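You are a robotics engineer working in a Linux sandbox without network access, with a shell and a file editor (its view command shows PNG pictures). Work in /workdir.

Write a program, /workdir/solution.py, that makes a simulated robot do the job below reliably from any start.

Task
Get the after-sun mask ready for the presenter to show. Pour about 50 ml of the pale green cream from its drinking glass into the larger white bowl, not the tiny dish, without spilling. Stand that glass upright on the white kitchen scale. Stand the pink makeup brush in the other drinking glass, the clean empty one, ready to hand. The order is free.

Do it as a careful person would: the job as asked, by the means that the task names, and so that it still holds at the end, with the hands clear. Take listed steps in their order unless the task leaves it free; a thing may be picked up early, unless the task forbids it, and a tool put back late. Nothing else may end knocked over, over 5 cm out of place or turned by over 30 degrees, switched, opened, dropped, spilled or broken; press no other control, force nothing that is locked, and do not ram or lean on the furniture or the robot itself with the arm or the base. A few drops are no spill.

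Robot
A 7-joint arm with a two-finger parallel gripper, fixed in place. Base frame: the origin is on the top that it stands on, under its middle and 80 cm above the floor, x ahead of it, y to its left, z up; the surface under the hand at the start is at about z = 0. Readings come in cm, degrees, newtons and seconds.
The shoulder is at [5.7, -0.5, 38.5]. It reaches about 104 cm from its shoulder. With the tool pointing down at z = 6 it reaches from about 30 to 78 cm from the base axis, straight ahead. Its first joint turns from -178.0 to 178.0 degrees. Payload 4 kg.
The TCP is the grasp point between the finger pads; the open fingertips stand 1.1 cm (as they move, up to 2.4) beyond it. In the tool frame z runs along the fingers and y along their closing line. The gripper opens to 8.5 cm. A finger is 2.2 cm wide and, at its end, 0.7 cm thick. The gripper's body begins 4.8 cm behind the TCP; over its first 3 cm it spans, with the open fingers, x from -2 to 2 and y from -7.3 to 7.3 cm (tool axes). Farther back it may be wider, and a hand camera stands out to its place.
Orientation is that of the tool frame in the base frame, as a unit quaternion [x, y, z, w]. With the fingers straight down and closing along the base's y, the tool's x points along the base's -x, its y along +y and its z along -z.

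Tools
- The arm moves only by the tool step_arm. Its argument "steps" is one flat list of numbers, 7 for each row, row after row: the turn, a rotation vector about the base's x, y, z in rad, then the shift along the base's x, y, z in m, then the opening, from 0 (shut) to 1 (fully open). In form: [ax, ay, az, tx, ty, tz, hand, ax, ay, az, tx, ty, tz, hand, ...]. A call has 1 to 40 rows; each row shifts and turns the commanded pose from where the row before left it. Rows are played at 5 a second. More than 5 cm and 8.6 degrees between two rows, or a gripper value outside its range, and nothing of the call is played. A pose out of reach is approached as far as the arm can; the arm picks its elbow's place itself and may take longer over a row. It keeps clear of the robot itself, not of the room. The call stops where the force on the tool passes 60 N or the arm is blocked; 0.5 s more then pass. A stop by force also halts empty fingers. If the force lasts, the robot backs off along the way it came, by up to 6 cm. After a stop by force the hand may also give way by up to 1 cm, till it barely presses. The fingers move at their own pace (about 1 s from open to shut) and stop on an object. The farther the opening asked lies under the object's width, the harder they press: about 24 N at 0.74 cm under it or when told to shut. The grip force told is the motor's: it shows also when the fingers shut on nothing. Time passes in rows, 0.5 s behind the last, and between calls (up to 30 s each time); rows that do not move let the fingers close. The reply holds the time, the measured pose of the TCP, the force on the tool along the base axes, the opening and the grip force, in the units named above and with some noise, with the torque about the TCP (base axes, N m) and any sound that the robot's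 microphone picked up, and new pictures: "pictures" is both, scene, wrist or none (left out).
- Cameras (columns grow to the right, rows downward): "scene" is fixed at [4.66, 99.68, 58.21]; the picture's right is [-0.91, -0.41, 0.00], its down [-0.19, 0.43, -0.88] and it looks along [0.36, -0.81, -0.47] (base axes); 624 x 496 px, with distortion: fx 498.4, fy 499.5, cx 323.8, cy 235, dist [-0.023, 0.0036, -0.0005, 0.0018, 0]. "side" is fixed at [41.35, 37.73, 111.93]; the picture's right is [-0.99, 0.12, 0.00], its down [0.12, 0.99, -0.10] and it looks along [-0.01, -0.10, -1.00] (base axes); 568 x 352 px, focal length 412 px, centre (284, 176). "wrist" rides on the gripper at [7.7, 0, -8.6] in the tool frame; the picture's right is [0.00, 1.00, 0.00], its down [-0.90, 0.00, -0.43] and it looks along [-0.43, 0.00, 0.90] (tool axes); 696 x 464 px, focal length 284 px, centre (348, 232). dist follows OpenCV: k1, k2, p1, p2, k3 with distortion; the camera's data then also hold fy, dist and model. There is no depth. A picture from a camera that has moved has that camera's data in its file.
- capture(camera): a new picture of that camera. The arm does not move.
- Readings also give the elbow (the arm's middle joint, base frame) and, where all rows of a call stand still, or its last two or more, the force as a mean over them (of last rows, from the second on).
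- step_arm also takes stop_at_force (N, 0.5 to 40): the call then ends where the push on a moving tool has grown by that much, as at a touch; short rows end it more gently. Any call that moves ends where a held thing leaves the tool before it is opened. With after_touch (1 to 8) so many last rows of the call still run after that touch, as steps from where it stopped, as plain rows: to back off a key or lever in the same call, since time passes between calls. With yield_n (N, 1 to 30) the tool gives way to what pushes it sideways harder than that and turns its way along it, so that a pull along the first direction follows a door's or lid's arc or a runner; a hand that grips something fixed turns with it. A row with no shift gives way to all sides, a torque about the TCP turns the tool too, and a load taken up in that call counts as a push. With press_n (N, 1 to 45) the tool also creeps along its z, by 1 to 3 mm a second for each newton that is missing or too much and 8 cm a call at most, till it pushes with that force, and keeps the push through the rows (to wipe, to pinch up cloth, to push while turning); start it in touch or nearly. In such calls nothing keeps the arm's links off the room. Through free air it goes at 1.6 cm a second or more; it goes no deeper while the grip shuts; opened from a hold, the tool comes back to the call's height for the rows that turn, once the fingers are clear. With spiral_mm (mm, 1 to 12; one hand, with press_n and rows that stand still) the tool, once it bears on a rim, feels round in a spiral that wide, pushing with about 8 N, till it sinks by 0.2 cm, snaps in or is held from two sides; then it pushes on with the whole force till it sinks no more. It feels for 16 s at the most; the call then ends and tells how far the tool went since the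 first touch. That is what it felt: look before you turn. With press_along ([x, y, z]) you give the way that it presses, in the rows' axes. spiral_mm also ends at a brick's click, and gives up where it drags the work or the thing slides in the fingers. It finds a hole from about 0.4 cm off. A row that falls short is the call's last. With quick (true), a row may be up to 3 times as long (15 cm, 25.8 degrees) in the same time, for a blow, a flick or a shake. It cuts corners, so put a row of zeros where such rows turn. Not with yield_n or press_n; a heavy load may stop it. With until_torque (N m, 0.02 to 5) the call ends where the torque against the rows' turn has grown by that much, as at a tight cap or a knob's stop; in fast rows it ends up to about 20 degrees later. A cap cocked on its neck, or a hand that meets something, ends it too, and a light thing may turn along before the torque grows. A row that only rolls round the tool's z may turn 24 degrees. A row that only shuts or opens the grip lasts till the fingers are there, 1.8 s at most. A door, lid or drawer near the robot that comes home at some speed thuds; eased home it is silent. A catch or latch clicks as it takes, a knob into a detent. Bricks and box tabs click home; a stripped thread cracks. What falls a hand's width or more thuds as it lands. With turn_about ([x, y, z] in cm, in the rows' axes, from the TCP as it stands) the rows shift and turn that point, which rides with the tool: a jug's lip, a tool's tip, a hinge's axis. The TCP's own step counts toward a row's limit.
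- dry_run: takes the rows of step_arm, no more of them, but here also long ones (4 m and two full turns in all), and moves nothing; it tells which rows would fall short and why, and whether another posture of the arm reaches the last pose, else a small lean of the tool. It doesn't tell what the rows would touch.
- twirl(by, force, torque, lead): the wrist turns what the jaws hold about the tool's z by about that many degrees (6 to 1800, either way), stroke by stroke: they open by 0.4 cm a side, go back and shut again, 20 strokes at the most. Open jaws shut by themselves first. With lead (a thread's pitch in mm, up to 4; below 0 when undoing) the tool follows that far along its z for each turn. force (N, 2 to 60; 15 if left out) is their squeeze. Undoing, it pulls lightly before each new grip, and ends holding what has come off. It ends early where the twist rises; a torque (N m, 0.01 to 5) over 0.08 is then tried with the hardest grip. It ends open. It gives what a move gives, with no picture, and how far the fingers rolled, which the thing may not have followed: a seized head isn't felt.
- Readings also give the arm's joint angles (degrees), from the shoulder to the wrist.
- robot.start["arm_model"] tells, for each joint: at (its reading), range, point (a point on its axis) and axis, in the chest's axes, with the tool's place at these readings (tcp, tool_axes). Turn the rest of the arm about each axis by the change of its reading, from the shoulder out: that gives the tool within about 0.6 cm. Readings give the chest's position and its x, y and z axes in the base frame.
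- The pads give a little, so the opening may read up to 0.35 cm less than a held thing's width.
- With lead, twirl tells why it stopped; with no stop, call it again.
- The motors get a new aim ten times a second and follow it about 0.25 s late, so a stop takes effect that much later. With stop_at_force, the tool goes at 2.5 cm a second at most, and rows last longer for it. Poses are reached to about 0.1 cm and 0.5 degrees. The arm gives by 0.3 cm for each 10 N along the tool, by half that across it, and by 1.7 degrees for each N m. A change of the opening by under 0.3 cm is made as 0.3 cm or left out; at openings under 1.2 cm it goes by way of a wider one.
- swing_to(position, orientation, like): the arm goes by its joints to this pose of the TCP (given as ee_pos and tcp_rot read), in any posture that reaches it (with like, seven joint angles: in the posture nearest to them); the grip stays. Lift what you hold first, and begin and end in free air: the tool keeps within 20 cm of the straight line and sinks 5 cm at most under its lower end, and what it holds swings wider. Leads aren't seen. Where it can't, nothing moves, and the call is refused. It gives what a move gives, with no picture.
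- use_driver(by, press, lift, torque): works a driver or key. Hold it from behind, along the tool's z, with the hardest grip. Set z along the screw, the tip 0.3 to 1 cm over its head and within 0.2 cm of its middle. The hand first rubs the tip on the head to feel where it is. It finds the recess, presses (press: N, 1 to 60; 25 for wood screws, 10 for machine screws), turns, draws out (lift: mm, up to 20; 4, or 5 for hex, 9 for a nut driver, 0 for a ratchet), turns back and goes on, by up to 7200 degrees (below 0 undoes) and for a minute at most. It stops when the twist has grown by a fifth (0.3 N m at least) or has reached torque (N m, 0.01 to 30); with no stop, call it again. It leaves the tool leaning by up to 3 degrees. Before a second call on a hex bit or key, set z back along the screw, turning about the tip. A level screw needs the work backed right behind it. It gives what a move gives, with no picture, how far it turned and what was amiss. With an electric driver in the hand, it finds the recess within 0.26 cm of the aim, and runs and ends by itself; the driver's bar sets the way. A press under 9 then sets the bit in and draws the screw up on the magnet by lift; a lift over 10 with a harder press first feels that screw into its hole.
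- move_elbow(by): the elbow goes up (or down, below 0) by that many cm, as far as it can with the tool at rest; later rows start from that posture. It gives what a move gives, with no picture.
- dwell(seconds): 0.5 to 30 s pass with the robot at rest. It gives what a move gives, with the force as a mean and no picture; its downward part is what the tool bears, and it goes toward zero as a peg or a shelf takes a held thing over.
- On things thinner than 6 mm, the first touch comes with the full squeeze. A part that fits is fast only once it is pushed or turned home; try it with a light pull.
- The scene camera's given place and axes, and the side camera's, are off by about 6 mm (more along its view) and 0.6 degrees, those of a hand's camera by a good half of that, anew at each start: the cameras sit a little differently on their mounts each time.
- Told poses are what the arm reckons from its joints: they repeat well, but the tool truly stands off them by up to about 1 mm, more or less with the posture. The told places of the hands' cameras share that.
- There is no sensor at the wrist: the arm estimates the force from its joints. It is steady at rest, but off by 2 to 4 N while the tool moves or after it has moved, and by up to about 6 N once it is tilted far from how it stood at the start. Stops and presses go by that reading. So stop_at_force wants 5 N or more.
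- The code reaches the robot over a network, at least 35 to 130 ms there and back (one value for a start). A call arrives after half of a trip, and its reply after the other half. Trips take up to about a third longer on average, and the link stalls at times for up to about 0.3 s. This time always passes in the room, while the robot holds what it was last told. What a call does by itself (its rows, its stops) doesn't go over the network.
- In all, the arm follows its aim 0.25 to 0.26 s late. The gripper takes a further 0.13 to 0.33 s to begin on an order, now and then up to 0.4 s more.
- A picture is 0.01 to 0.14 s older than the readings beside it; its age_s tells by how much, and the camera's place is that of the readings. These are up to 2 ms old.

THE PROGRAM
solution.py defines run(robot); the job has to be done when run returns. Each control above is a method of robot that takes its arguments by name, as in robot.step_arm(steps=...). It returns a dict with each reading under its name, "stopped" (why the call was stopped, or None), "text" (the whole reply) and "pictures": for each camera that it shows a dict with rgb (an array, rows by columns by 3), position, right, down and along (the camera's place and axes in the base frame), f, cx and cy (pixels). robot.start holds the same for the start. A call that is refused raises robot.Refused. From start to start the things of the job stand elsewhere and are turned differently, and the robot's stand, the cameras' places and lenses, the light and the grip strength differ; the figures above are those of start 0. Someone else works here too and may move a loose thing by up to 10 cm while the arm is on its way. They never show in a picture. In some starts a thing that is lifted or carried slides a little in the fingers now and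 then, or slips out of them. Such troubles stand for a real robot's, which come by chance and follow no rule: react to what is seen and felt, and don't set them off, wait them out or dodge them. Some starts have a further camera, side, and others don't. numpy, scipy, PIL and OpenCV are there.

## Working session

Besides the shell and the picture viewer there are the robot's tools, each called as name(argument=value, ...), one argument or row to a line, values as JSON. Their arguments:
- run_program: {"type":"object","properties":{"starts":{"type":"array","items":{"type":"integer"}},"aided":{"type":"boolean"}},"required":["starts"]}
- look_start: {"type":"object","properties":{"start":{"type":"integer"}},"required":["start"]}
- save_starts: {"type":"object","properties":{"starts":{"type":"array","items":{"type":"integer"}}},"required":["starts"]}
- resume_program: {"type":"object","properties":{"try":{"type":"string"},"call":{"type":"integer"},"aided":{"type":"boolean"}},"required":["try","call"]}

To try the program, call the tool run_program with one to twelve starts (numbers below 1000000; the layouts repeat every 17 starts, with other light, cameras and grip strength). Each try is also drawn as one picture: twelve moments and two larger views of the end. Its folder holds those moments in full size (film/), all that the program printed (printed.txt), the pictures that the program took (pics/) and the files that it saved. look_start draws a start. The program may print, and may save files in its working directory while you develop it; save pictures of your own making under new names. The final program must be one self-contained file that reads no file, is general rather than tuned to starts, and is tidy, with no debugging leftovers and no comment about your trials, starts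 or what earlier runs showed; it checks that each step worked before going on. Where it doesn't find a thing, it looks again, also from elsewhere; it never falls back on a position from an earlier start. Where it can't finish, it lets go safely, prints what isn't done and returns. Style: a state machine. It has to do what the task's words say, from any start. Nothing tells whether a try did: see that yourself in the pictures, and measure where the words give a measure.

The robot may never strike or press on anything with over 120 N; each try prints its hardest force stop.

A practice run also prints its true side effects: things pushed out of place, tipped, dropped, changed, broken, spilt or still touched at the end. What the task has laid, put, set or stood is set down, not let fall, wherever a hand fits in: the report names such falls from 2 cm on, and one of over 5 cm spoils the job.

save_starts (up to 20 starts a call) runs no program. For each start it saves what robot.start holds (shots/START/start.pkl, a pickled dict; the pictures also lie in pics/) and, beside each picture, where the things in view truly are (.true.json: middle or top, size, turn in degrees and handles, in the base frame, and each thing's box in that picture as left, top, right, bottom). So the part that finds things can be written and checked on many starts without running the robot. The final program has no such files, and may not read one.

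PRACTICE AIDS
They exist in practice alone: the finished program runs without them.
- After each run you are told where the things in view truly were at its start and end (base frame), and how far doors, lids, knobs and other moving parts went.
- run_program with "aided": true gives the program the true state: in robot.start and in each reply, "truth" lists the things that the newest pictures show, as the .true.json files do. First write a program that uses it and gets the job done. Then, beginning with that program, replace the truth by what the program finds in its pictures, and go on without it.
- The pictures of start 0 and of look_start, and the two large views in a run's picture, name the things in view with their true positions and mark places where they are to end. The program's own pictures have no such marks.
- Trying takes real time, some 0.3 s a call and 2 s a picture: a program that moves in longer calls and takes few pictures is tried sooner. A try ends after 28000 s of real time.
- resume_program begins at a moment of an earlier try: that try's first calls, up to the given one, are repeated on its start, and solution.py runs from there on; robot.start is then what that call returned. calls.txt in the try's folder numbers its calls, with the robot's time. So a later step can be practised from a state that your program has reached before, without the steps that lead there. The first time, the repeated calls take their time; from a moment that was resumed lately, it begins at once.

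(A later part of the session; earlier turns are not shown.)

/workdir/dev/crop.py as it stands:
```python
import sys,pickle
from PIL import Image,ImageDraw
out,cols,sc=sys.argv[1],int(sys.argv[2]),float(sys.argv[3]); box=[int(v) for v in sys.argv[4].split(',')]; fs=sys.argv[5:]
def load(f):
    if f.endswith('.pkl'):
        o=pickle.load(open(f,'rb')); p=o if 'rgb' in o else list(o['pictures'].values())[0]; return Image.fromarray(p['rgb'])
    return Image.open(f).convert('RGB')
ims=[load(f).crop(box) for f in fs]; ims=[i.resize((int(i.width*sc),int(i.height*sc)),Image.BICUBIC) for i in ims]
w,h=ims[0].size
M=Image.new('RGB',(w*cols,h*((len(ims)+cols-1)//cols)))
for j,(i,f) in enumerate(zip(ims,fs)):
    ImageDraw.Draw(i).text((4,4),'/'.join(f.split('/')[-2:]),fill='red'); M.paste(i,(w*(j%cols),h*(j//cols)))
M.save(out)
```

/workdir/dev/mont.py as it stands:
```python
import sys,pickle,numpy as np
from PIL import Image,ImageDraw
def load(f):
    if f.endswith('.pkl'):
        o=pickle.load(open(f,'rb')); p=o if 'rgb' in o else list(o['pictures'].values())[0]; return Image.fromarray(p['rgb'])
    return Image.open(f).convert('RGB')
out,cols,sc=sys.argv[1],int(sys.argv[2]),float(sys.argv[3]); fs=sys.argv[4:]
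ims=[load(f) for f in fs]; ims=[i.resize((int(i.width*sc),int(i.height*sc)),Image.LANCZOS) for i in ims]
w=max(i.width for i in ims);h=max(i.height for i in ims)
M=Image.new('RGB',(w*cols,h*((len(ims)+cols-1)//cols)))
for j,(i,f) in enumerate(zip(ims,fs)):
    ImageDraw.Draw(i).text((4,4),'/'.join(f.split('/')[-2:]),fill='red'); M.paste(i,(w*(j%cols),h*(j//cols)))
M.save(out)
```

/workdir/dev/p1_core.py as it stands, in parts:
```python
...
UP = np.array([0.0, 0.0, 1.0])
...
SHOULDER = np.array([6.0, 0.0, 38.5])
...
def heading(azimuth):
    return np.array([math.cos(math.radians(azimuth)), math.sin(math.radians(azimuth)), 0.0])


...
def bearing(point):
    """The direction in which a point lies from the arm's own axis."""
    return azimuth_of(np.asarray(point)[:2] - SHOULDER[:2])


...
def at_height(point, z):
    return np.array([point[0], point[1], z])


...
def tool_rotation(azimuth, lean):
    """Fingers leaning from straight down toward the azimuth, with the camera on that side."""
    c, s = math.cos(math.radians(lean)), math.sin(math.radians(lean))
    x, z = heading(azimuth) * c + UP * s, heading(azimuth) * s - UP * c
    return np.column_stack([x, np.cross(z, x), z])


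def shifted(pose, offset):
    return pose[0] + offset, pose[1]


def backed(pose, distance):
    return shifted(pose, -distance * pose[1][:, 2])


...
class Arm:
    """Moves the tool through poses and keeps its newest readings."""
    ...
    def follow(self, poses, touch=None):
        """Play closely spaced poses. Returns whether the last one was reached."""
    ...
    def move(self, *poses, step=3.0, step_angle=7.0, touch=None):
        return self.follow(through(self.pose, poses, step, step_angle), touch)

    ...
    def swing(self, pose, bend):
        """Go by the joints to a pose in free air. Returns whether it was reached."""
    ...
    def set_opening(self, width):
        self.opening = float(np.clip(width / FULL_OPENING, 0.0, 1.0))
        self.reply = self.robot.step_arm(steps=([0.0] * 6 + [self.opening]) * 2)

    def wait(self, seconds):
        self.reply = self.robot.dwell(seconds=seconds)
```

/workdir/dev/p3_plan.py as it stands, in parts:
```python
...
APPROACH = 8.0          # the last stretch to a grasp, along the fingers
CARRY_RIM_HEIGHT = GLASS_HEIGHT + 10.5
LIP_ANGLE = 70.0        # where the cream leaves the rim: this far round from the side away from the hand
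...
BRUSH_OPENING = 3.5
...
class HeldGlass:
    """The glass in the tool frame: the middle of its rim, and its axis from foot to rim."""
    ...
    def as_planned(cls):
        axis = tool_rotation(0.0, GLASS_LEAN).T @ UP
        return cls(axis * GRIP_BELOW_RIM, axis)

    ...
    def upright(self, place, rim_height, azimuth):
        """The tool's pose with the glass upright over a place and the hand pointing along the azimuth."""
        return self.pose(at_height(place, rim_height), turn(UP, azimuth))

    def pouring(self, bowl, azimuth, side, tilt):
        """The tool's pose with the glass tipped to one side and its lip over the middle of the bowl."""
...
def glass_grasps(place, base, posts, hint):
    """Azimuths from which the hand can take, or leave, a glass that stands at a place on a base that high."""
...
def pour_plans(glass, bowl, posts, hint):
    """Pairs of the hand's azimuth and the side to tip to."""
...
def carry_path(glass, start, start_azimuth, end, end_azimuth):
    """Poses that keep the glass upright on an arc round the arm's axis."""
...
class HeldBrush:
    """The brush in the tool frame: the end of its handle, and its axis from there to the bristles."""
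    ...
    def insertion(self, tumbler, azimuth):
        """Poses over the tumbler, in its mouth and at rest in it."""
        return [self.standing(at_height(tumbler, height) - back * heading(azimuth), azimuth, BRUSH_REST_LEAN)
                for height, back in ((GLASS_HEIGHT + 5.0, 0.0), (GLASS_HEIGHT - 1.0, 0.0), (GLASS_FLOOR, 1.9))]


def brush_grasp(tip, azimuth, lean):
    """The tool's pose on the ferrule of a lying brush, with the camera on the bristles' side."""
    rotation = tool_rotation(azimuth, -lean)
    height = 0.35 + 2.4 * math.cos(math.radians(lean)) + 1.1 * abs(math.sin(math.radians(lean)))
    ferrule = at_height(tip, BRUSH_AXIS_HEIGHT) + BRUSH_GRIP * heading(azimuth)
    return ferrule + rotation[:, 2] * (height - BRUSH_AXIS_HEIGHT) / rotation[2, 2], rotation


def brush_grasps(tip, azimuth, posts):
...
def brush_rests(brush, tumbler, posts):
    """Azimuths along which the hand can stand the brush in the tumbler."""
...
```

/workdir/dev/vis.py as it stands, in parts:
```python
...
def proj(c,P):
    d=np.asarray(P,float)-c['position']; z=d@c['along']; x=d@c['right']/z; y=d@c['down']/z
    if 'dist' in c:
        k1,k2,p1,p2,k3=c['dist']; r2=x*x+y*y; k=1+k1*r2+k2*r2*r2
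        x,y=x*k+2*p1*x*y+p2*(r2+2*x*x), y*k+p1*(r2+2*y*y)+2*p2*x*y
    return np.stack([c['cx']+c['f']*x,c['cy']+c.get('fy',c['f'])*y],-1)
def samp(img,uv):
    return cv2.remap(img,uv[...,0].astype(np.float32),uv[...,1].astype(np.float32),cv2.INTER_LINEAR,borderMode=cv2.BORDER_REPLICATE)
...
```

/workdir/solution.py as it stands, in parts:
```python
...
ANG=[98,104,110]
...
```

View /tmp/m.png

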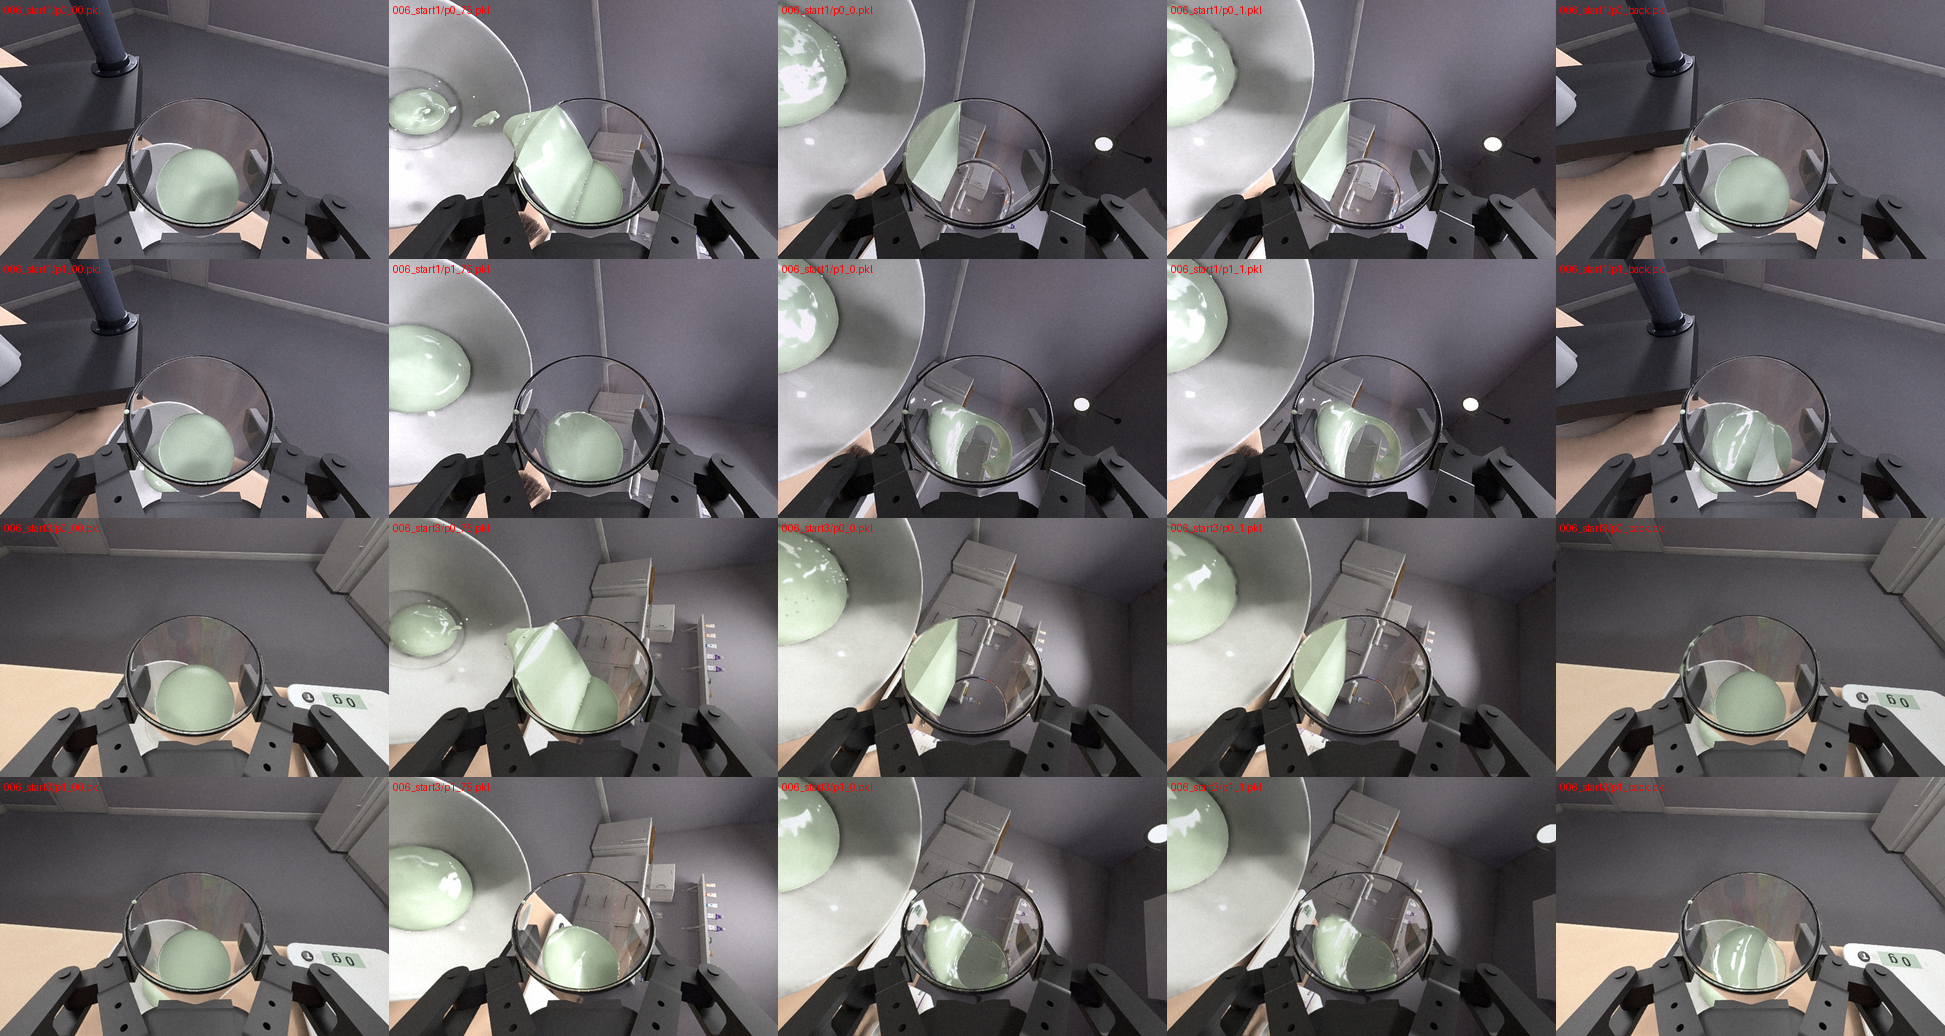

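```bash
cd /workdir
cat > dev/exp3.py <<'E'

import pickle
G='glass of mask cream'
def truth(o): return {t['name']:t for t in o['truth']}
def run(robot):
    arm=Arm(robot); K=truth(robot.start); L=open('log.txt','w')
    def snap(name,cam='wrist'):
        o=robot.capture(camera=cam); K.update(truth(o)); o['arm']={k:v for k,v in arm.reply.items() if k not in('pictures','truth')}; o['K']=dict(K)
        pickle.dump(o,open(f'{name}.pkl','wb')); return o
    def C(name): t=K[name]; return np.array(t.get('centre',t.get('top')),float)
    def log(tag,name=G):
        o=arm.reply; K.update(truth(o)); p,R=arm.pose
        print(tag,o['time'],'w',o['gripper_width'],o['grip_force'],np.round(R.T@(C(name)-p),1),K[name]['centre'],K[name]['tilt'],'F',o['contact_force'],'q',np.round(o['joint angles']).astype(int).tolist(),(o['stopped'] or '')[:60],file=L,flush=True)
    def posts(*skip):
        P=[]
        for nm,r,t in ((G,4,None),('mixing bowl',7.5,6.8),('tumbler',4,9.2),('pink rugby ball',8,10.4),('after sun lotion pump bottle',4.5,21)):
            if nm in K and nm not in skip: P.append((*C(nm)[:2],r,t or C(nm)[2]+4.6))
        return P
    def view(place,h,az,tilt=0):
        R=tool_rotation(az,25.5+tilt); return at_height(place,h)-R@np.array([7.7,0,-8.6]),R
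    for k,(r,b,psi) in enumerate([(66,52,-70),(48,40,0),(52,26,70)]):
        P=view(SHOULDER+r*heading(b),48,b+psi)
        arm.swing(P,1) if k==0 else arm.move(P,step=4,step_angle=8); snap(f's{k}'); log('s')
    glass=HeldGlass.as_planned(); st={}
    def pick(k,base):
        for attempt in range(3):
            g=C(G); az=glass_grasps(g,base,posts(G),80 if base==0 else 40)[0]; P=glass.upright(g,base+9.2,az); hover=shifted(backed(P,APPROACH),14*UP)
            arm.set_opening(9)
            if k==0 and attempt==0: arm.swing(hover,-1)
            else: arm.move(hover)
            if k==0: snap(f'hover{k}{attempt}')
            moved=False
            for d in (8,4.5):
                arm.move(backed(P,d),step=2 if d==8 else 1)
                if k<2: snap(f'pre{k}{attempt}_{d}')
                log(f'pre{d}')
                if np.linalg.norm(C(G)-g)>1: print('MOVED',k,d,g,C(G)); arm.move(backed(P,8),hover); moved=True; break
            if moved: continue
            arm.move(P,step=0.5,touch=9); log('in'); arm.set_opening(0); log('grasp')
            ok=arm.move(glass.upright(g,CARRY_RIM_HEIGHT,az),step=1); log('lift'); st['az']=az
            if ok: return
            print('DROPPED',k,C(G),K[G]['tilt']); snap(f'dropped{k}{attempt}'); arm.set_opening(9); arm.move(hover); log('DROPPED')
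        raise Trouble
    def carry(to,az,name):
        path=carry_path(glass,C(G),st['az'],to,az); ok=arm.move(*path[:4],step=1.6,step_angle=4)
        if name: snap(name)
        ok=ok and arm.move(*path[4:],step=1.6,step_angle=4); st['az']=az; log('carried')
        if not ok: print('LOST',arm.stopped); snap('lost'); snap('lost_s','scene'); raise Trouble
    def weigh(k):
        S=C('kitchen scale pan'); az=glass_grasps(S,1.8,posts(G),40)[0]; carry(S,az,k<2 and f'wayS{k}'); o=snap(f'held{k}')
        zf=K[G]['centre'][2]-4.6-3.4*math.sin(math.radians(K[G]['tilt']))
        arm.move(shifted(arm.pose,-(zf-1.8+0.15)*UP),step=0.5,touch=9); log('down'); arm.set_opening(9); log('open')
        arm.move(backed(arm.pose,APPROACH),step=1); arm.move(shifted(arm.pose,10*UP)); arm.move(view(S+5*heading(135)-3*heading(az),27,az)); snap(f'w{k}')
    pick(0,0); weigh(0)
    for k,tm in enumerate(ANG):
        pick(k+1,1.8); b=C('mixing bowl'); az,side=pour_plans(glass,b,posts(G),70)[0]; print('pour plan',round(az-bearing(b)),side,file=L)
        carry(b-4.4*heading(az+side*LIP_ANGLE),az,k==0 and 'wayB')
        if k==0: snap(f'p{k}_00')
        if np.linalg.norm(C('mixing bowl')-b)>1: print('BOWL MOVED',b,C('mixing bowl')); b=C('mixing bowl'); arm.move(glass.pouring(b,az,side,0),step=1.5)
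        pose=lambda t: glass.pouring(b,az,side,t)
        arm.follow([pose(t) for t in np.linspace(0,45,16)]); snap(f'p{k}_45'); log('45')
        if np.linalg.norm(C('mixing bowl')-b)>1: print('BOWL MOVED LATE',b,C('mixing bowl')); b=C('mixing bowl'); arm.move(pose(45),step=1.5)
        arm.follow([pose(t) for t in np.linspace(48,75,10)]); snap(f'p{k}_75'); log('75')
        arm.follow([pose(t) for t in np.arange(76,tm+.1,1 if k==0 else 2)]); log(f'TILT{tm}')
        arm.wait(7); snap(f'p{k}_1'); log('waited')
        arm.follow([pose(t) for t in np.linspace(tm,0,40)[1:]]); log('back')
        weigh(k+1)
    B='makeup brush'
    def bpose(o):
        c=o['pictures']['wrist']; sc=[]
        for y in (0,180):
            d=C(B)-5*heading(K[B]['yaw']+y)-c['position']; z=d@np.array(c['along'])
            u,v=int(c['cx']+c['f']*(d@np.array(c['right']))/z),int(c['cy']+c['f']*(d@np.array(c['down']))/z)
            px=c['rgb'][max(v-8,0):v+8,max(u-8,0):u+8].reshape(-1,3).astype(int); sc.append(np.percentile(px[:,2]+px[:,0]-2*px[:,1],85) if len(px) else 0)
        y=K[B]['yaw']+180*int(np.argmax(sc)); return C(B)-8.65*heading(y),y
    arm.move(shifted(arm.pose,12*UP)); arm.swing(view(C(B),36,bearing(C(B))),1); o=snap('b_look')
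    for attempt in range(3):
        tip,az=bpose(o); lean=brush_grasps(tip,az,posts())[0]; P=brush_grasp(tip,az,lean); print('brush lean',lean,file=L); c0=C(B)
        arm.swing(shifted(P,22*UP),1); arm.set_opening(BRUSH_OPENING); o=snap(f'b_hover{attempt}')
        for d in (8,3.5):
            if np.linalg.norm(C(B)-c0)>1: break
            arm.move(shifted(P,d*UP)); o=snap(f'b_pre{attempt}_{d}'); log('bpre',B)
        if np.linalg.norm(C(B)-c0)>1: print('BRUSH MOVED',d,c0,C(B)); arm.move(shifted(P,26*UP)); o=snap('b_again'); continue
        arm.move(P,step=0.5,touch=9); log('bin',B); arm.set_opening(0); snap('b_grasp'); log('bgrasp',B); w=arm.width
        p,R=arm.pose; brush=HeldBrush(R.T@(tip-p),R.T@heading(az))
        ok=arm.move(shifted(P,24*UP),step=1.5); o=snap(f'b_lift{attempt}'); log('blift',B)
        if ok and arm.width>0.8: break
        print('BRUSH MISSED',w,c0,C(B)); arm.set_opening(BRUSH_OPENING); arm.move(shifted(P,26*UP)); o=snap('b_again2')
    t=C('tumbler'); taz=brush_rests(brush,t,posts('tumbler'))[0]; over,mouth,rest=brush.insertion(t,taz)
    arm.swing(shifted(over,6*UP),-1); snap('b_over0'); log('bover',B)
    over,mouth,rest=brush.insertion(C('tumbler'),taz); arm.move(over); snap('b_over'); log('bover',B)
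    if np.linalg.norm(C('tumbler')-t)>1: print('TUMBLER MOVED',t,C('tumbler')); over,mouth,rest=brush.insertion(C('tumbler'),taz); arm.move(over)
    arm.move(mouth,step=0.7); snap('b_mouth'); arm.move(shifted(rest,-0.1*UP),step=0.5,touch=8); log('brest',B)
    arm.set_opening(BRUSH_OPENING); log('bopen',B); arm.move(backed(arm.pose,APPROACH),step=1); log('bback',B)
    arm.move(shifted(arm.pose,12*UP)); snap('b_end'); log('end',B)
    arm.move(view(C('mixing bowl')+12*heading(45),42,100,-20)); snap('bowl_end')
E
(cat dev/p1_core.py dev/p3_plan.py; echo "ANG=[100,128]"; cat dev/exp3.py) > solution.py; python3 -c "import ast;ast.parse(open('solution.py').read())"
```

```text
(no output)
```

run_program(
  starts=[4,5,6,7,8,17],
  aided=true,
)

```text
start 4: the program ran to its end; ended at 236 s after 111 calls; force stops 0; side effects: none; picture: runs/007_start4/film.png
truly, at the start (base frame, cm): glass of mask cream middle [40.8, 16.3, 4.6], turned -145.0 degrees; mixing bowl middle [24.1, 25.0, 3.4], turned 70.0 degrees; kitchen scale pan top [60.3, 55.7, 1.8], turned -135.0 degrees; makeup brush middle [44.4, 44.6, 1.6], turned 96.0 degrees; tumbler middle [64.8, 36.7, 4.6], turned 16.0 degrees; pink rugby ball middle [75.1, 20.2, 5.2], turned -132.0 degrees
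truly, at the end (base frame, cm): glass of mask cream middle [60.2, 55.9, 6.4], turned 177.0 degrees; mixing bowl middle [24.1, 25.0, 3.4], turned 70.0 degrees; kitchen scale pan top [60.3, 55.7, 1.8], turned -135.0 degrees; makeup brush middle [65.9, 38.0, 8.7], turned 52.0 degrees; tumbler middle [64.8, 36.7, 4.6], turned 16.0 degrees
truly, parts that move: kitchen scale tare button slides from 0 (shut) to 2 (open) mm: -0 at the start, -0 to -0 on the way, -0 at the end; after sun lotion pump bottle pump slides from 0 (shut) to 13 (open) mm: -0 at the start, -0 to -0 on the way, -0 at the end; body mask box lid turns from 0 (shut) to 170 (open) degrees: -0 at the start, -0 to -0 on the way, -0 at the end; touchpad slides from 0 (shut) to 1 (open) mm: -0 at the start, -0 to -0 on the way, -0 at the end; ctrl key slides from 0 (shut) to 1 (open) mm: -0 at the start, -0 to -0 on the way, -0 at the end; fn key slides from 0 (shut) to 1 (open) mm: -0 at the start, -0 to -0 on the way, -0 at the end; alt key slides from 0 (shut) to 1 (open) mm: -0 at the start, -0 to -0 on the way, -0 at the end; shift key slides from 0 (shut) to 1 (open) mm: -0 at the start, -0 to -0 on the way, -0 at the end

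start 5: the program ran to its end; ended at 236 s after 111 calls; force stops 0; side effects: none; picture: runs/007_start5/film.png
truly, at the start (base frame, cm): glass of mask cream middle [39.5, 23.1, 4.6], turned -32.0 degrees; mixing bowl middle [29.1, 35.4, 3.4], turned 25.0 degrees; kitchen scale pan top [56.8, 59.2, 1.8], turned -135.0 degrees; makeup brush middle [48.9, 42.9, 1.6], turned 116.0 degrees; tumbler middle [66.6, 36.6, 4.6], turned -129.0 degrees; blue badminton racket middle [45.6, -5.4, 1.5], turned 65.0 degrees; red badminton racket middle [61.1, 3.6, 1.0], turned -131.0 degrees; body mask box lid middle [40.9, -30.4, 20.5], turned to -0.0 degrees (shut 0.0, open 170.0); pink rugby ball middle [71.5, 23.7, 5.2], turned -132.0 degrees; face mask sachet middle [33.4, -11.9, 0.2]
truly, at the end (base frame, cm): glass of mask cream middle [56.9, 59.3, 6.4], turned -56.0 degrees; mixing bowl middle [29.1, 35.4, 3.4], turned 25.0 degrees; kitchen scale pan top [56.8, 59.2, 1.8], turned -135.0 degrees; makeup brush middle [67.7, 38.0, 8.6], turned 50.0 degrees; tumbler middle [66.6, 36.6, 4.6], turned -129.0 degrees; kitchen scale tare button middle [45.5, 62.7, 1.9], slid to -0.0 (shut 0.0, open 0.2); kitchen scale middle [55.5, 60.5, 0.9], turned -135.0 degrees; pink rugby ball middle [71.5, 23.7, 5.2], turned -132.0 degrees
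truly, parts that move: body mask box lid turns from 0 (shut) to 170 (open) degrees: -0 at the start, -0 to -0 on the way, -0 at the end; kitchen scale tare button slides from 0 (shut) to 2 (open) mm: -0 at the start, -0 to -0 on the way, -0 at the end; after sun lotion pump bottle pump slides from 0 (shut) to 13 (open) mm: -0 at the start, -0 to -0 on the way, -0 at the end; touchpad slides from 0 (shut) to 1 (open) mm: -0 at the start, -0 to -0 on the way, -0 at the end; ctrl key slides from 0 (shut) to 1 (open) mm: -0 at the start, -0 to -0 on the way, -0 at the end; fn key slides from 0 (shut) to 1 (open) mm: -0 at the start, -0 to -0 on the way, -0 at the end; alt key slides from 0 (shut) to 1 (open) mm: -0 at the start, -0 to -0 on the way, -0 at the end; space key slides from 0 (shut) to 1 (open) mm: -0 at the start, -0 to -0 on the way, -0 at the end

start 6: the program ran to its end; ended at 238 s after 111 calls; force stops 0; side effects: none; picture: runs/007_start6/film.png
truly, at the start (base frame, cm): glass of mask cream middle [30.2, 10.4, 4.6], turned -34.0 degrees; mixing bowl middle [27.8, 27.5, 3.4], turned -42.0 degrees; kitchen scale pan top [53.2, 48.6, 1.8], turned -135.0 degrees; makeup brush middle [38.0, 35.6, 1.6], turned 140.0 degrees; tumbler middle [65.7, 31.6, 4.6], turned 12.0 degrees; pink rugby ball middle [68.0, 13.1, 5.2], turned -132.0 degrees; red badminton racket middle [57.6, -7.0, 1.0], turned -131.0 degrees; blue badminton racket middle [42.1, -16.0, 1.5], turned 65.0 degrees
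truly, at the end (base frame, cm): glass of mask cream middle [53.2, 48.8, 6.4], turned -44.0 degrees; mixing bowl middle [27.8, 27.5, 3.4], turned -42.0 degrees; kitchen scale pan top [53.2, 48.6, 1.8], turned -135.0 degrees; makeup brush middle [67.1, 32.7, 8.7], turned 45.0 degrees; tumbler middle [65.7, 31.6, 4.6], turned 12.0 degrees; kitchen scale tare button middle [42.0, 52.1, 1.9], slid to -0.0 (shut 0.0, open 0.2); kitchen scale middle [52.0, 49.9, 0.9], turned -135.0 degrees; after sun lotion pump bottle pump middle [70.7, 52.3, 19.8], slid to -0.0 (shut 0.0, open 1.3); pink rugby ball middle [68.0, 13.1, 5.2], turned -132.0 degrees
truly, parts that move: after sun lotion pump bottle pump slides from 0 (shut) to 13 (open) mm: -0 at the start, -0 to -0 on the way, -0 at the end; kitchen scale tare button slides from 0 (shut) to 2 (open) mm: -0 at the start, -0 to -0 on the way, -0 at the end; body mask box lid turns from 0 (shut) to 170 (open) degrees: -0 at the start, -0 to -0 on the way, -0 at the end; touchpad slides from 0 (shut) to 1 (open) mm: -0 at the start, -0 to -0 on the way, -0 at the end; ctrl key slides from 0 (shut) to 1 (open) mm: -0 at the start, -0 to -0 on the way, -0 at the end; fn key slides from 0 (shut) to 1 (open) mm: -0 at the start, -0 to -0 on the way, -0 at the end; alt key slides from 0 (shut) to 1 (open) mm: -0 at the start, -0 to -0 on the way, -0 at the end; shift key slides from 0 (shut) to 1 (open) mm: -0 at the start, -0 to -0 on the way, -0 at the end

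start 7: the program ran to its end; ended at 228 s after 111 calls; force stops 0; side effects: none; picture: runs/007_start7/film.png
truly, at the start (base frame, cm): glass of mask cream middle [26.4, 11.7, 4.6], turned -108.0 degrees; mixing bowl middle [39.0, 25.6, 3.4], turned -71.0 degrees; kitchen scale pan top [56.8, 52.1, 1.8], turned -135.0 degrees; makeup brush middle [50.5, 38.5, 1.6], turned 150.0 degrees; tumbler middle [65.5, 31.5, 4.6], turned 178.0 degrees
truly, at the end (base frame, cm): glass of mask cream middle [56.9, 52.4, 6.4], turned -145.0 degrees; mixing bowl middle [39.0, 25.6, 3.4], turned -71.0 degrees; kitchen scale pan top [56.8, 52.1, 1.8], turned -135.0 degrees; makeup brush middle [66.5, 33.0, 8.6], turned 49.0 degrees; tumbler middle [65.5, 31.5, 4.6], turned 179.0 degrees; pink rugby ball middle [71.5, 16.7, 5.2], turned -132.0 degrees; after sun lotion pump bottle pump middle [74.2, 55.9, 19.8], slid to -0.0 (shut 0.0, open 1.3); kitchen scale middle [55.5, 53.4, 0.9], turned -135.0 degrees; kitchen scale tare button middle [45.5, 55.6, 1.9], slid to -0.0 (shut 0.0, open 0.2)
truly, parts that move: kitchen scale tare button slides from 0 (shut) to 2 (open) mm: -0 at the start, -0 to -0 on the way, -0 at the end; after sun lotion pump bottle pump slides from 0 (shut) to 13 (open) mm: -0 at the start, -0 to -0 on the way, -0 at the end; body mask box lid turns from 0 (shut) to 170 (open) degrees: -0 at the start, -0 to -0 on the way, -0 at the end; touchpad slides from 0 (shut) to 1 (open) mm: -0 at the start, -0 to -0 on the way, -0 at the end; ctrl key slides from 0 (shut) to 1 (open) mm: -0 at the start, -0 to -0 on the way, -0 at the end; fn key slides from 0 (shut) to 1 (open) mm: -0 at the start, -0 to -0 on the way, -0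 at the end; alt key slides from 0 (shut) to 1 (open) mm: -0 at the start, -0 to -0 on the way, -0 at the end; shift key slides from 0 (shut) to 1 (open) mm: -0 at the start, -0 to -0 on the way, -0 at the end

start 8: the program ran to its end; ended at 242 s after 111 calls; force stops 0; side effects: none; picture: runs/007_start8/film.png
truly, at the start (base frame, cm): glass of mask cream middle [48.8, 26.2, 4.6], turned -135.0 degrees; mixing bowl middle [31.0, 30.3, 3.4], turned -69.0 degrees; kitchen scale pan top [60.3, 55.7, 1.8], turned -135.0 degrees; makeup brush middle [48.9, 41.7, 1.6], turned -69.0 degrees; tumbler middle [61.9, 28.0, 4.6], turned -70.0 degrees; blue badminton racket middle [49.2, -9.0, 1.5], turned 65.0 degrees; red badminton racket middle [64.6, 0.0, 1.0], turned -131.0 degrees; yellow flying disc middle [68.8, -26.8, 8.1], turned -121.0 degrees; pink rugby ball middle [75.1, 20.2, 5.2], turned -132.0 degrees; face mask sachet middle [36.9, -15.4, 0.2]; face mask sachet middle [39.3, -22.1, 1.4]; body mask box middle [44.5, -33.9, 10.2], turned -136.0 degrees
truly, at the end (base frame, cm): glass of mask cream middle [60.4, 55.7, 6.4], turned -141.0 degrees; mixing bowl middle [31.0, 30.3, 3.4], turned -69.0 degrees; kitchen scale pan top [60.3, 55.7, 1.8], turned -135.0 degrees; makeup brush middle [63.1, 29.3, 8.7], turned 47.0 degrees; tumbler middle [61.9, 28.0, 4.6], turned -70.0 degrees; kitchen scale tare button middle [49.1, 59.1, 1.9], slid to -0.0 (shut 0.0, open 0.2); kitchen scale middle [59.0, 56.9, 0.9], turned -135.0 degrees
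truly, parts that move: kitchen scale tare button slides from 0 (shut) to 2 (open) mm: -0 at the start, -0 to -0 on the way, -0 at the end; after sun lotion pump bottle pump slides from 0 (shut) to 13 (open) mm: -0 at the start, -0 to -0 on the way, -0 at the end; touchpad slides from 0 (shut) to 1 (open) mm: -0 at the start, -0 to -0 on the way, -0 at the end; fn key slides from 0 (shut) to 1 (open) mm: -0 at the start, -0 to -0 on the way, -0 at the end; alt key slides from 0 (shut) to 1 (open) mm: -0 at the start, -0 to -0 on the way, -0 at the end; space key slides from 0 (shut) to 1 (open) mm: -0 at the start, -0 to -0 on the way, -0 at the end; menu key slides from 0 (shut) to 1 (open) mm: -0 at the start, -0 to -0 on the way, -0 at the end; home key slides from 0 (shut) to 1 (open) mm: -0 at the start, -0 to -0 on the way, -0 at the end

start 17: the program ran to its end; ended at 254 s after 120 calls; force stops 0; side effects: none; picture: runs/007_start17/film.png
truly, at the start (base frame, cm): glass of mask cream middle [40.0, 35.4, 4.6], turned 102.0 degrees; mixing bowl middle [20.4, 25.4, 3.4], turned -145.0 degrees; kitchen scale pan top [56.8, 52.1, 1.8], turned -135.0 degrees; makeup brush middle [49.4, 41.4, 1.6], turned -45.0 degrees; tumbler middle [76.7, 39.5, 4.6], turned 104.0 degrees; kitchen scale tare button middle [45.5, 55.6, 1.9], slid to -0.0 (shut 0.0, open 0.2)
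truly, at the end (base frame, cm): glass of mask cream middle [56.8, 52.3, 6.4], turned 60.0 degrees; mixing bowl middle [20.4, 25.4, 3.4], turned -146.0 degrees; kitchen scale pan top [56.8, 52.1, 1.8], turned -135.0 degrees; makeup brush middle [77.8, 41.4, 8.3], turned 56.0 degrees; tumbler middle [76.6, 39.5, 4.6], turned 104.0 degrees; kitchen scale tare button middle [45.5, 55.6, 1.9], slid to -0.0 (shut 0.0, open 0.2)
truly, parts that move: kitchen scale tare button slides from 0 (shut) to 2 (open) mm: -0 at the start, -0 to -0 on the way, -0 at the end; after sun lotion pump bottle pump slides from 0 (shut) to 13 (open) mm: -0 at the start, -0 to -0 on the way, -0 at the end; touchpad slides from 0 (shut) to 1 (open) mm: -0 at the start, -0 to -0 on the way, -0 at the end; fn key slides from 0 (shut) to 1 (open) mm: -0 at the start, -0 to -0 on the way, -0 at the end; alt key slides from 0 (shut) to 1 (open) mm: -0 at the start, -0 to -0 on the way, -0 at the end; shift key slides from 0 (shut) to 1 (open) mm: -0 at the start, -0 to -0 on the way, -0 at the end; caps key slides from 0 (shut) to 1 (open) mm: -0 at the start, -0 to -0 on the way, -0 at the end; ctrl key slides from 0 (shut) to 1 (open) mm: -0 at the start, -0 to -0 on the way, -0 at the end
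BRUSH MOVED 3.5 [49.4 41.4  1.6] [45.4 42.6  1.1]
```

```bash
cd /workdir; cat > dev/disp.py <<'E'
import sys,pickle,glob,numpy as np,cv2
sys.path.insert(0,'dev'); from vis import *
from PIL import Image,ImageDraw
def h(a): return np.array([np.cos(np.radians(a)),np.sin(np.radians(a)),0])
def rect(f):
    o=pickle.load(open(f,'rb')); c=o['pictures']['wrist']; c={k:(np.array(v) if isinstance(v,list) and k!='dist' else v) for k,v in c.items()}
    T={t['name']:t for t in o['truth']}; S=np.array(T['kitchen scale pan']['top'])
    a,b=np.meshgrid(np.linspace(-9,9,180),np.linspace(5.5,13.5,80))
    P=S+a[...,None]*h(225)*1+b[...,None]*h(135)
    return samp(c['rgb'],proj(c,P))
rows=[]
for d in sys.argv[1:]:
    ims=[rect(f) for f in sorted(glob.glob(d+'/w?.pkl'))][:4]; ims+= [np.zeros_like(ims[0])]*(4-len(ims))
    im=Image.fromarray(np.hstack(ims)); ImageDraw.Draw(im).text((2,2),d[-11:],fill='red'); rows.append(np.array(im))
Image.fromarray(np.vstack(rows)).save('/tmp/d.png')
E
python3 dev/disp.py runs/007_start*; python3 dev/mont.py /tmp/m.png 6 0.46 $(for s in 4 5 6 7 8 17; do echo runs/007_start$s/p0_{45,75,1}.pkl runs/007_start$s/p1_{75,1}.pkl runs/007_start$s/bowl_end.pkl; done)
```

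```text
(no output)
```

View /tmp/d.png

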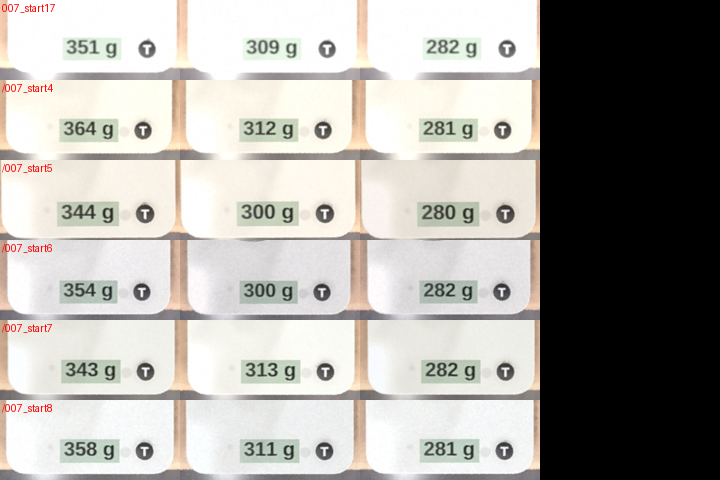

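View /tmp/m.png

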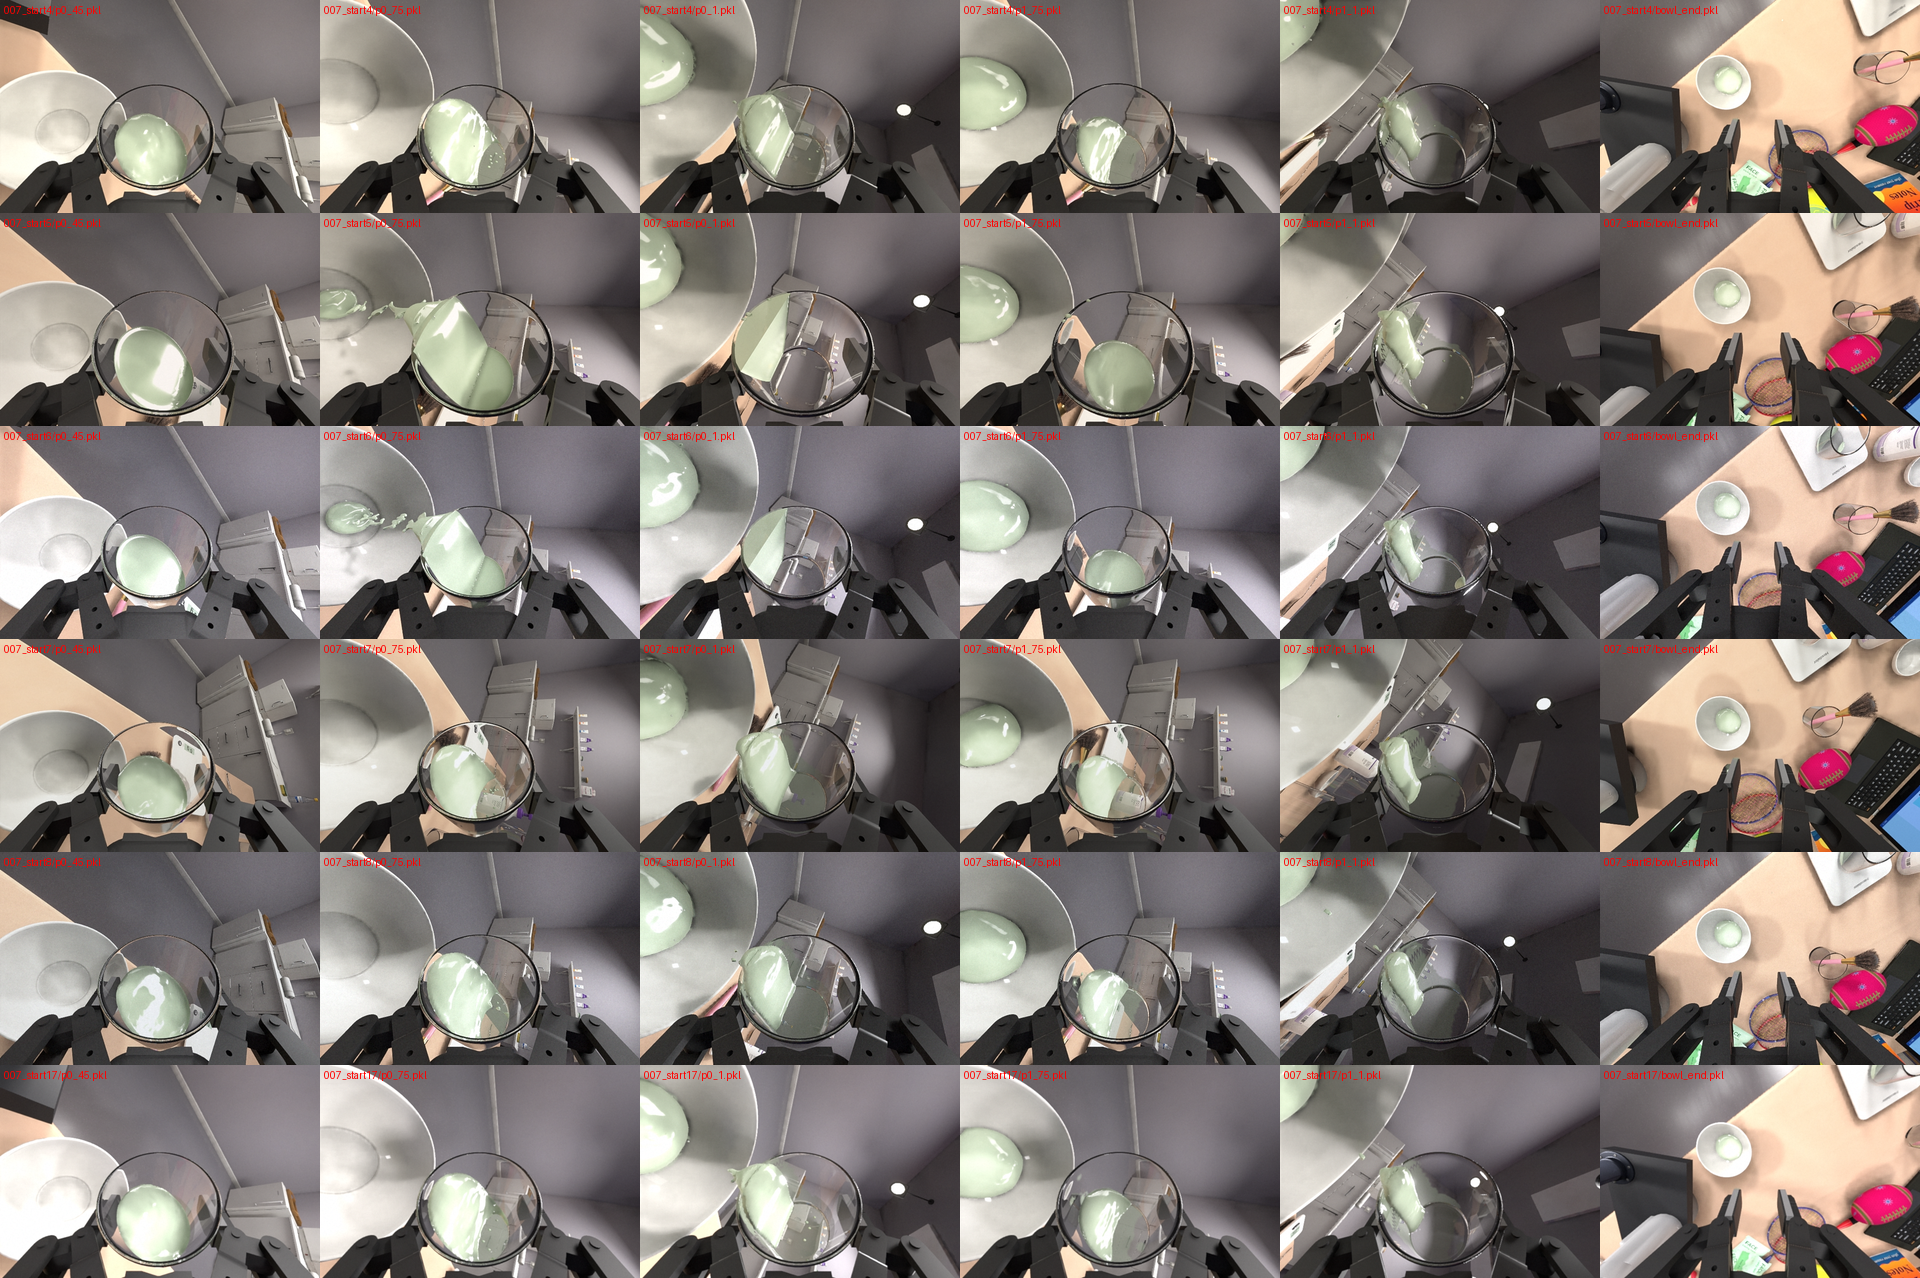

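```bash
cd /workdir; python3 dev/crop.py /tmp/m.png 6 1.0 200,150,500,440 $(for s in 4 5 6 7 17; do echo runs/007_start$s/{held0,w0,wayB,p0_00,p0_45,p1_45}.pkl; done); for s in 4 5 6 7 8 17; do echo $s; grep -E "^(pour|lift|carried|45)" runs/007_start$s/log.txt | head -6 | cut -c1-100; done
```

```text
4
lift 39.6 w 7.72 36.9 [-1.1  0.   0.7] [40.8, 16.5, 15.1] 0 F [-2.3, -1.0, -6.8] q [-17, 59, -3, 107
carried 47.3 w 7.72 37.0 [-1.2 -0.1  0.7] [60.3, 55.8, 15.0] 0 F [-1.3, -0.7, -3.6] q [24, 66, -19, 
lift 72.2 w 7.72 36.6 [-1.3 -0.1  0.8] [60.4, 55.9, 14.8] 0 F [0.3, 1.0, -5.0] q [21, 67, -24, 88, 4
pour plan 110 1
carried 79.8 w 7.72 36.8 [-1.3  0.1  0.8] [26.5, 28.7, 14.9] 0 F [0.8, 1.2, -4.0] q [14, 65, -17, 89
45 83.8 w 7.72 37.0 [-1.3  0.1  0.8] [27.8, 30.5, 16.4] 45 F [-0.3, 0.6, -5.3] q [-5, 60, -32, 109, 
5
lift 40.7 w 7.71 40.7 [-1.2 -0.   0.7] [39.3, 23.2, 15.0] 0 F [3.3, -1.4, -5.5] q [-6, 60, -4, 104, 
carried 48.4 w 7.71 41.2 [-1.3  0.   0.6] [56.8, 59.2, 15.0] 0 F [2.5, -1.5, -5.3] q [25, 70, -14, 7
lift 73.0 w 7.71 40.6 [-1.1  0.   0.7] [56.9, 59.5, 15.1] 1 F [3.0, -2.0, -4.9] q [31, 69, -1, 71, 8
pour plan 100 1
carried 79.3 w 7.71 40.3 [-1.2 -0.   0.7] [32.0, 38.7, 15.1] 0 F [2.9, -1.4, -3.7] q [30, 68, 4, 72,
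45 83.3 w 7.71 40.8 [-1.1  0.   0.6] [33.5, 40.2, 16.5] 44 F [2.8, -2.0, -3.7] q [20, 56, -5, 98, 12
6
lift 37.4 w 7.72 21.2 [-1.2  0.   0.7] [30.2, 10.6, 15.0] 0 F [1.4, 0.2, -3.5] q [-32, 58, -5, 123, 
carried 45.0 w 7.72 21.2 [-1.2  0.   0.6] [53.2, 48.6, 15.1] 0 F [-0.8, -0.7, -2.8] q [7, 67, -28, 9
lift 71.2 w 7.72 21.4 [-1.2 -0.   0.7] [53.1, 48.7, 15.1] 0 F [-0.5, 0.5, -4.1] q [6, 67, -30, 94, 8
pour plan 110 1
carried 77.5 w 7.68 21.7 [-1.2 -0.1  0.9] [30.3, 31.0, 15.0] 1 F [0.6, 0.4, -4.9] q [14, 67, -17, 80
45 81.4 w 7.68 20.6 [-1.2 -0.1  0.8] [31.6, 32.7, 16.3] 44 F [0.7, 0.8, -3.8] q [-3, 61, -31, 102, 1
7
lift 36.0 w 7.75 21.8 [-1.4  0.   0.8] [26.4, 11.9, 14.8] 2 F [2.4, -0.7, -3.1] q [-30, 58, -5, 126,
carried 44.7 w 7.69 20.8 [-1.4  0.   1. ] [56.8, 52.3, 14.7] 4 F [-0.6, 0.5, -1.7] q [12, 68, -25, 8
lift 68.7 w 7.72 21.8 [-1.2 -0.1  0.7] [56.7, 52.4, 15.0] 0 F [-0.4, -0.2, -1.7] q [21, 66, -10, 83,
pour plan 100 1
carried 74.1 w 7.6 20.0 [-1.3  0.1  0.9] [42.8, 27.9, 14.9] 2 F [1.9, -0.3, -4.9] q [10, 68, 2, 74, 
45 77.9 w 7.56 19.3 [-1.2 -0.1  1. ] [44.6, 29.0, 16.3] 45 F [2.8, 0.3, 0.1] q [-1, 57, -8, 99, 124,
8
lift 39.8 w 7.68 37.5 [-1.2  0.   0.7] [48.8, 26.3, 15.0] 0 F [-2.7, 2.4, -4.3] q [-7, 59, -6, 107, 
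carried 47.0 w 7.68 38.3 [-1.2  0.   0.7] [60.3, 55.8, 15.2] 0 F [-2.3, 0.1, -4.5] q [22, 70, -13, 7
lift 74.0 w 7.68 38.0 [-1.3  0.   0.7] [60.3, 56.0, 15.0] 0 F [-2.7, 1.1, -3.7] q [26, 69, -5, 72, 8
pour plan 100 1
carried 80.4 w 7.68 37.9 [-1.2 -0.   0.7] [34.2, 33.3, 15.0] 0 F [-1.8, -0.2, -3.9] q [21, 66, 2, 79
45 84.4 w 7.68 38.4 [-1.3 -0.   0.8] [36.0, 34.6, 16.4] 45 F [-3.8, 0.1, -3.6] q [10, 55, -8, 103, 1
17
lift 41.5 w 7.57 21.8 [-1.2  0.1  0.7] [40.0, 35.5, 15.0] 0 F [-0.1, -1.5, -4.6] q [13, 64, -2, 89, 
carried 46.9 w 7.57 21.6 [-1.3  0.   0.7] [56.8, 52.2, 15.0] 0 F [0.0, -1.3, -5.5] q [20, 66, -10, 8
lift 72.9 w 7.57 21.4 [-1.2  0.   0.7] [56.9, 52.3, 15.1] 1 F [1.8, -0.1, -6.3] q [28, 65, 2, 84, 77
pour plan 110 1
carried 80.5 w 7.57 22.2 [-1.2 -0.   0.7] [22.5, 29.3, 15.1] 0 F [0.5, -0.8, -6.9] q [32, 62, 6, 93,
45 84.5 w 7.57 21.3 [-1.2  0.   0.7] [23.6, 31.1, 16.5] 45 F [-1.3, -1.8, -3.8] q [17, 53, -5, 112, 
```

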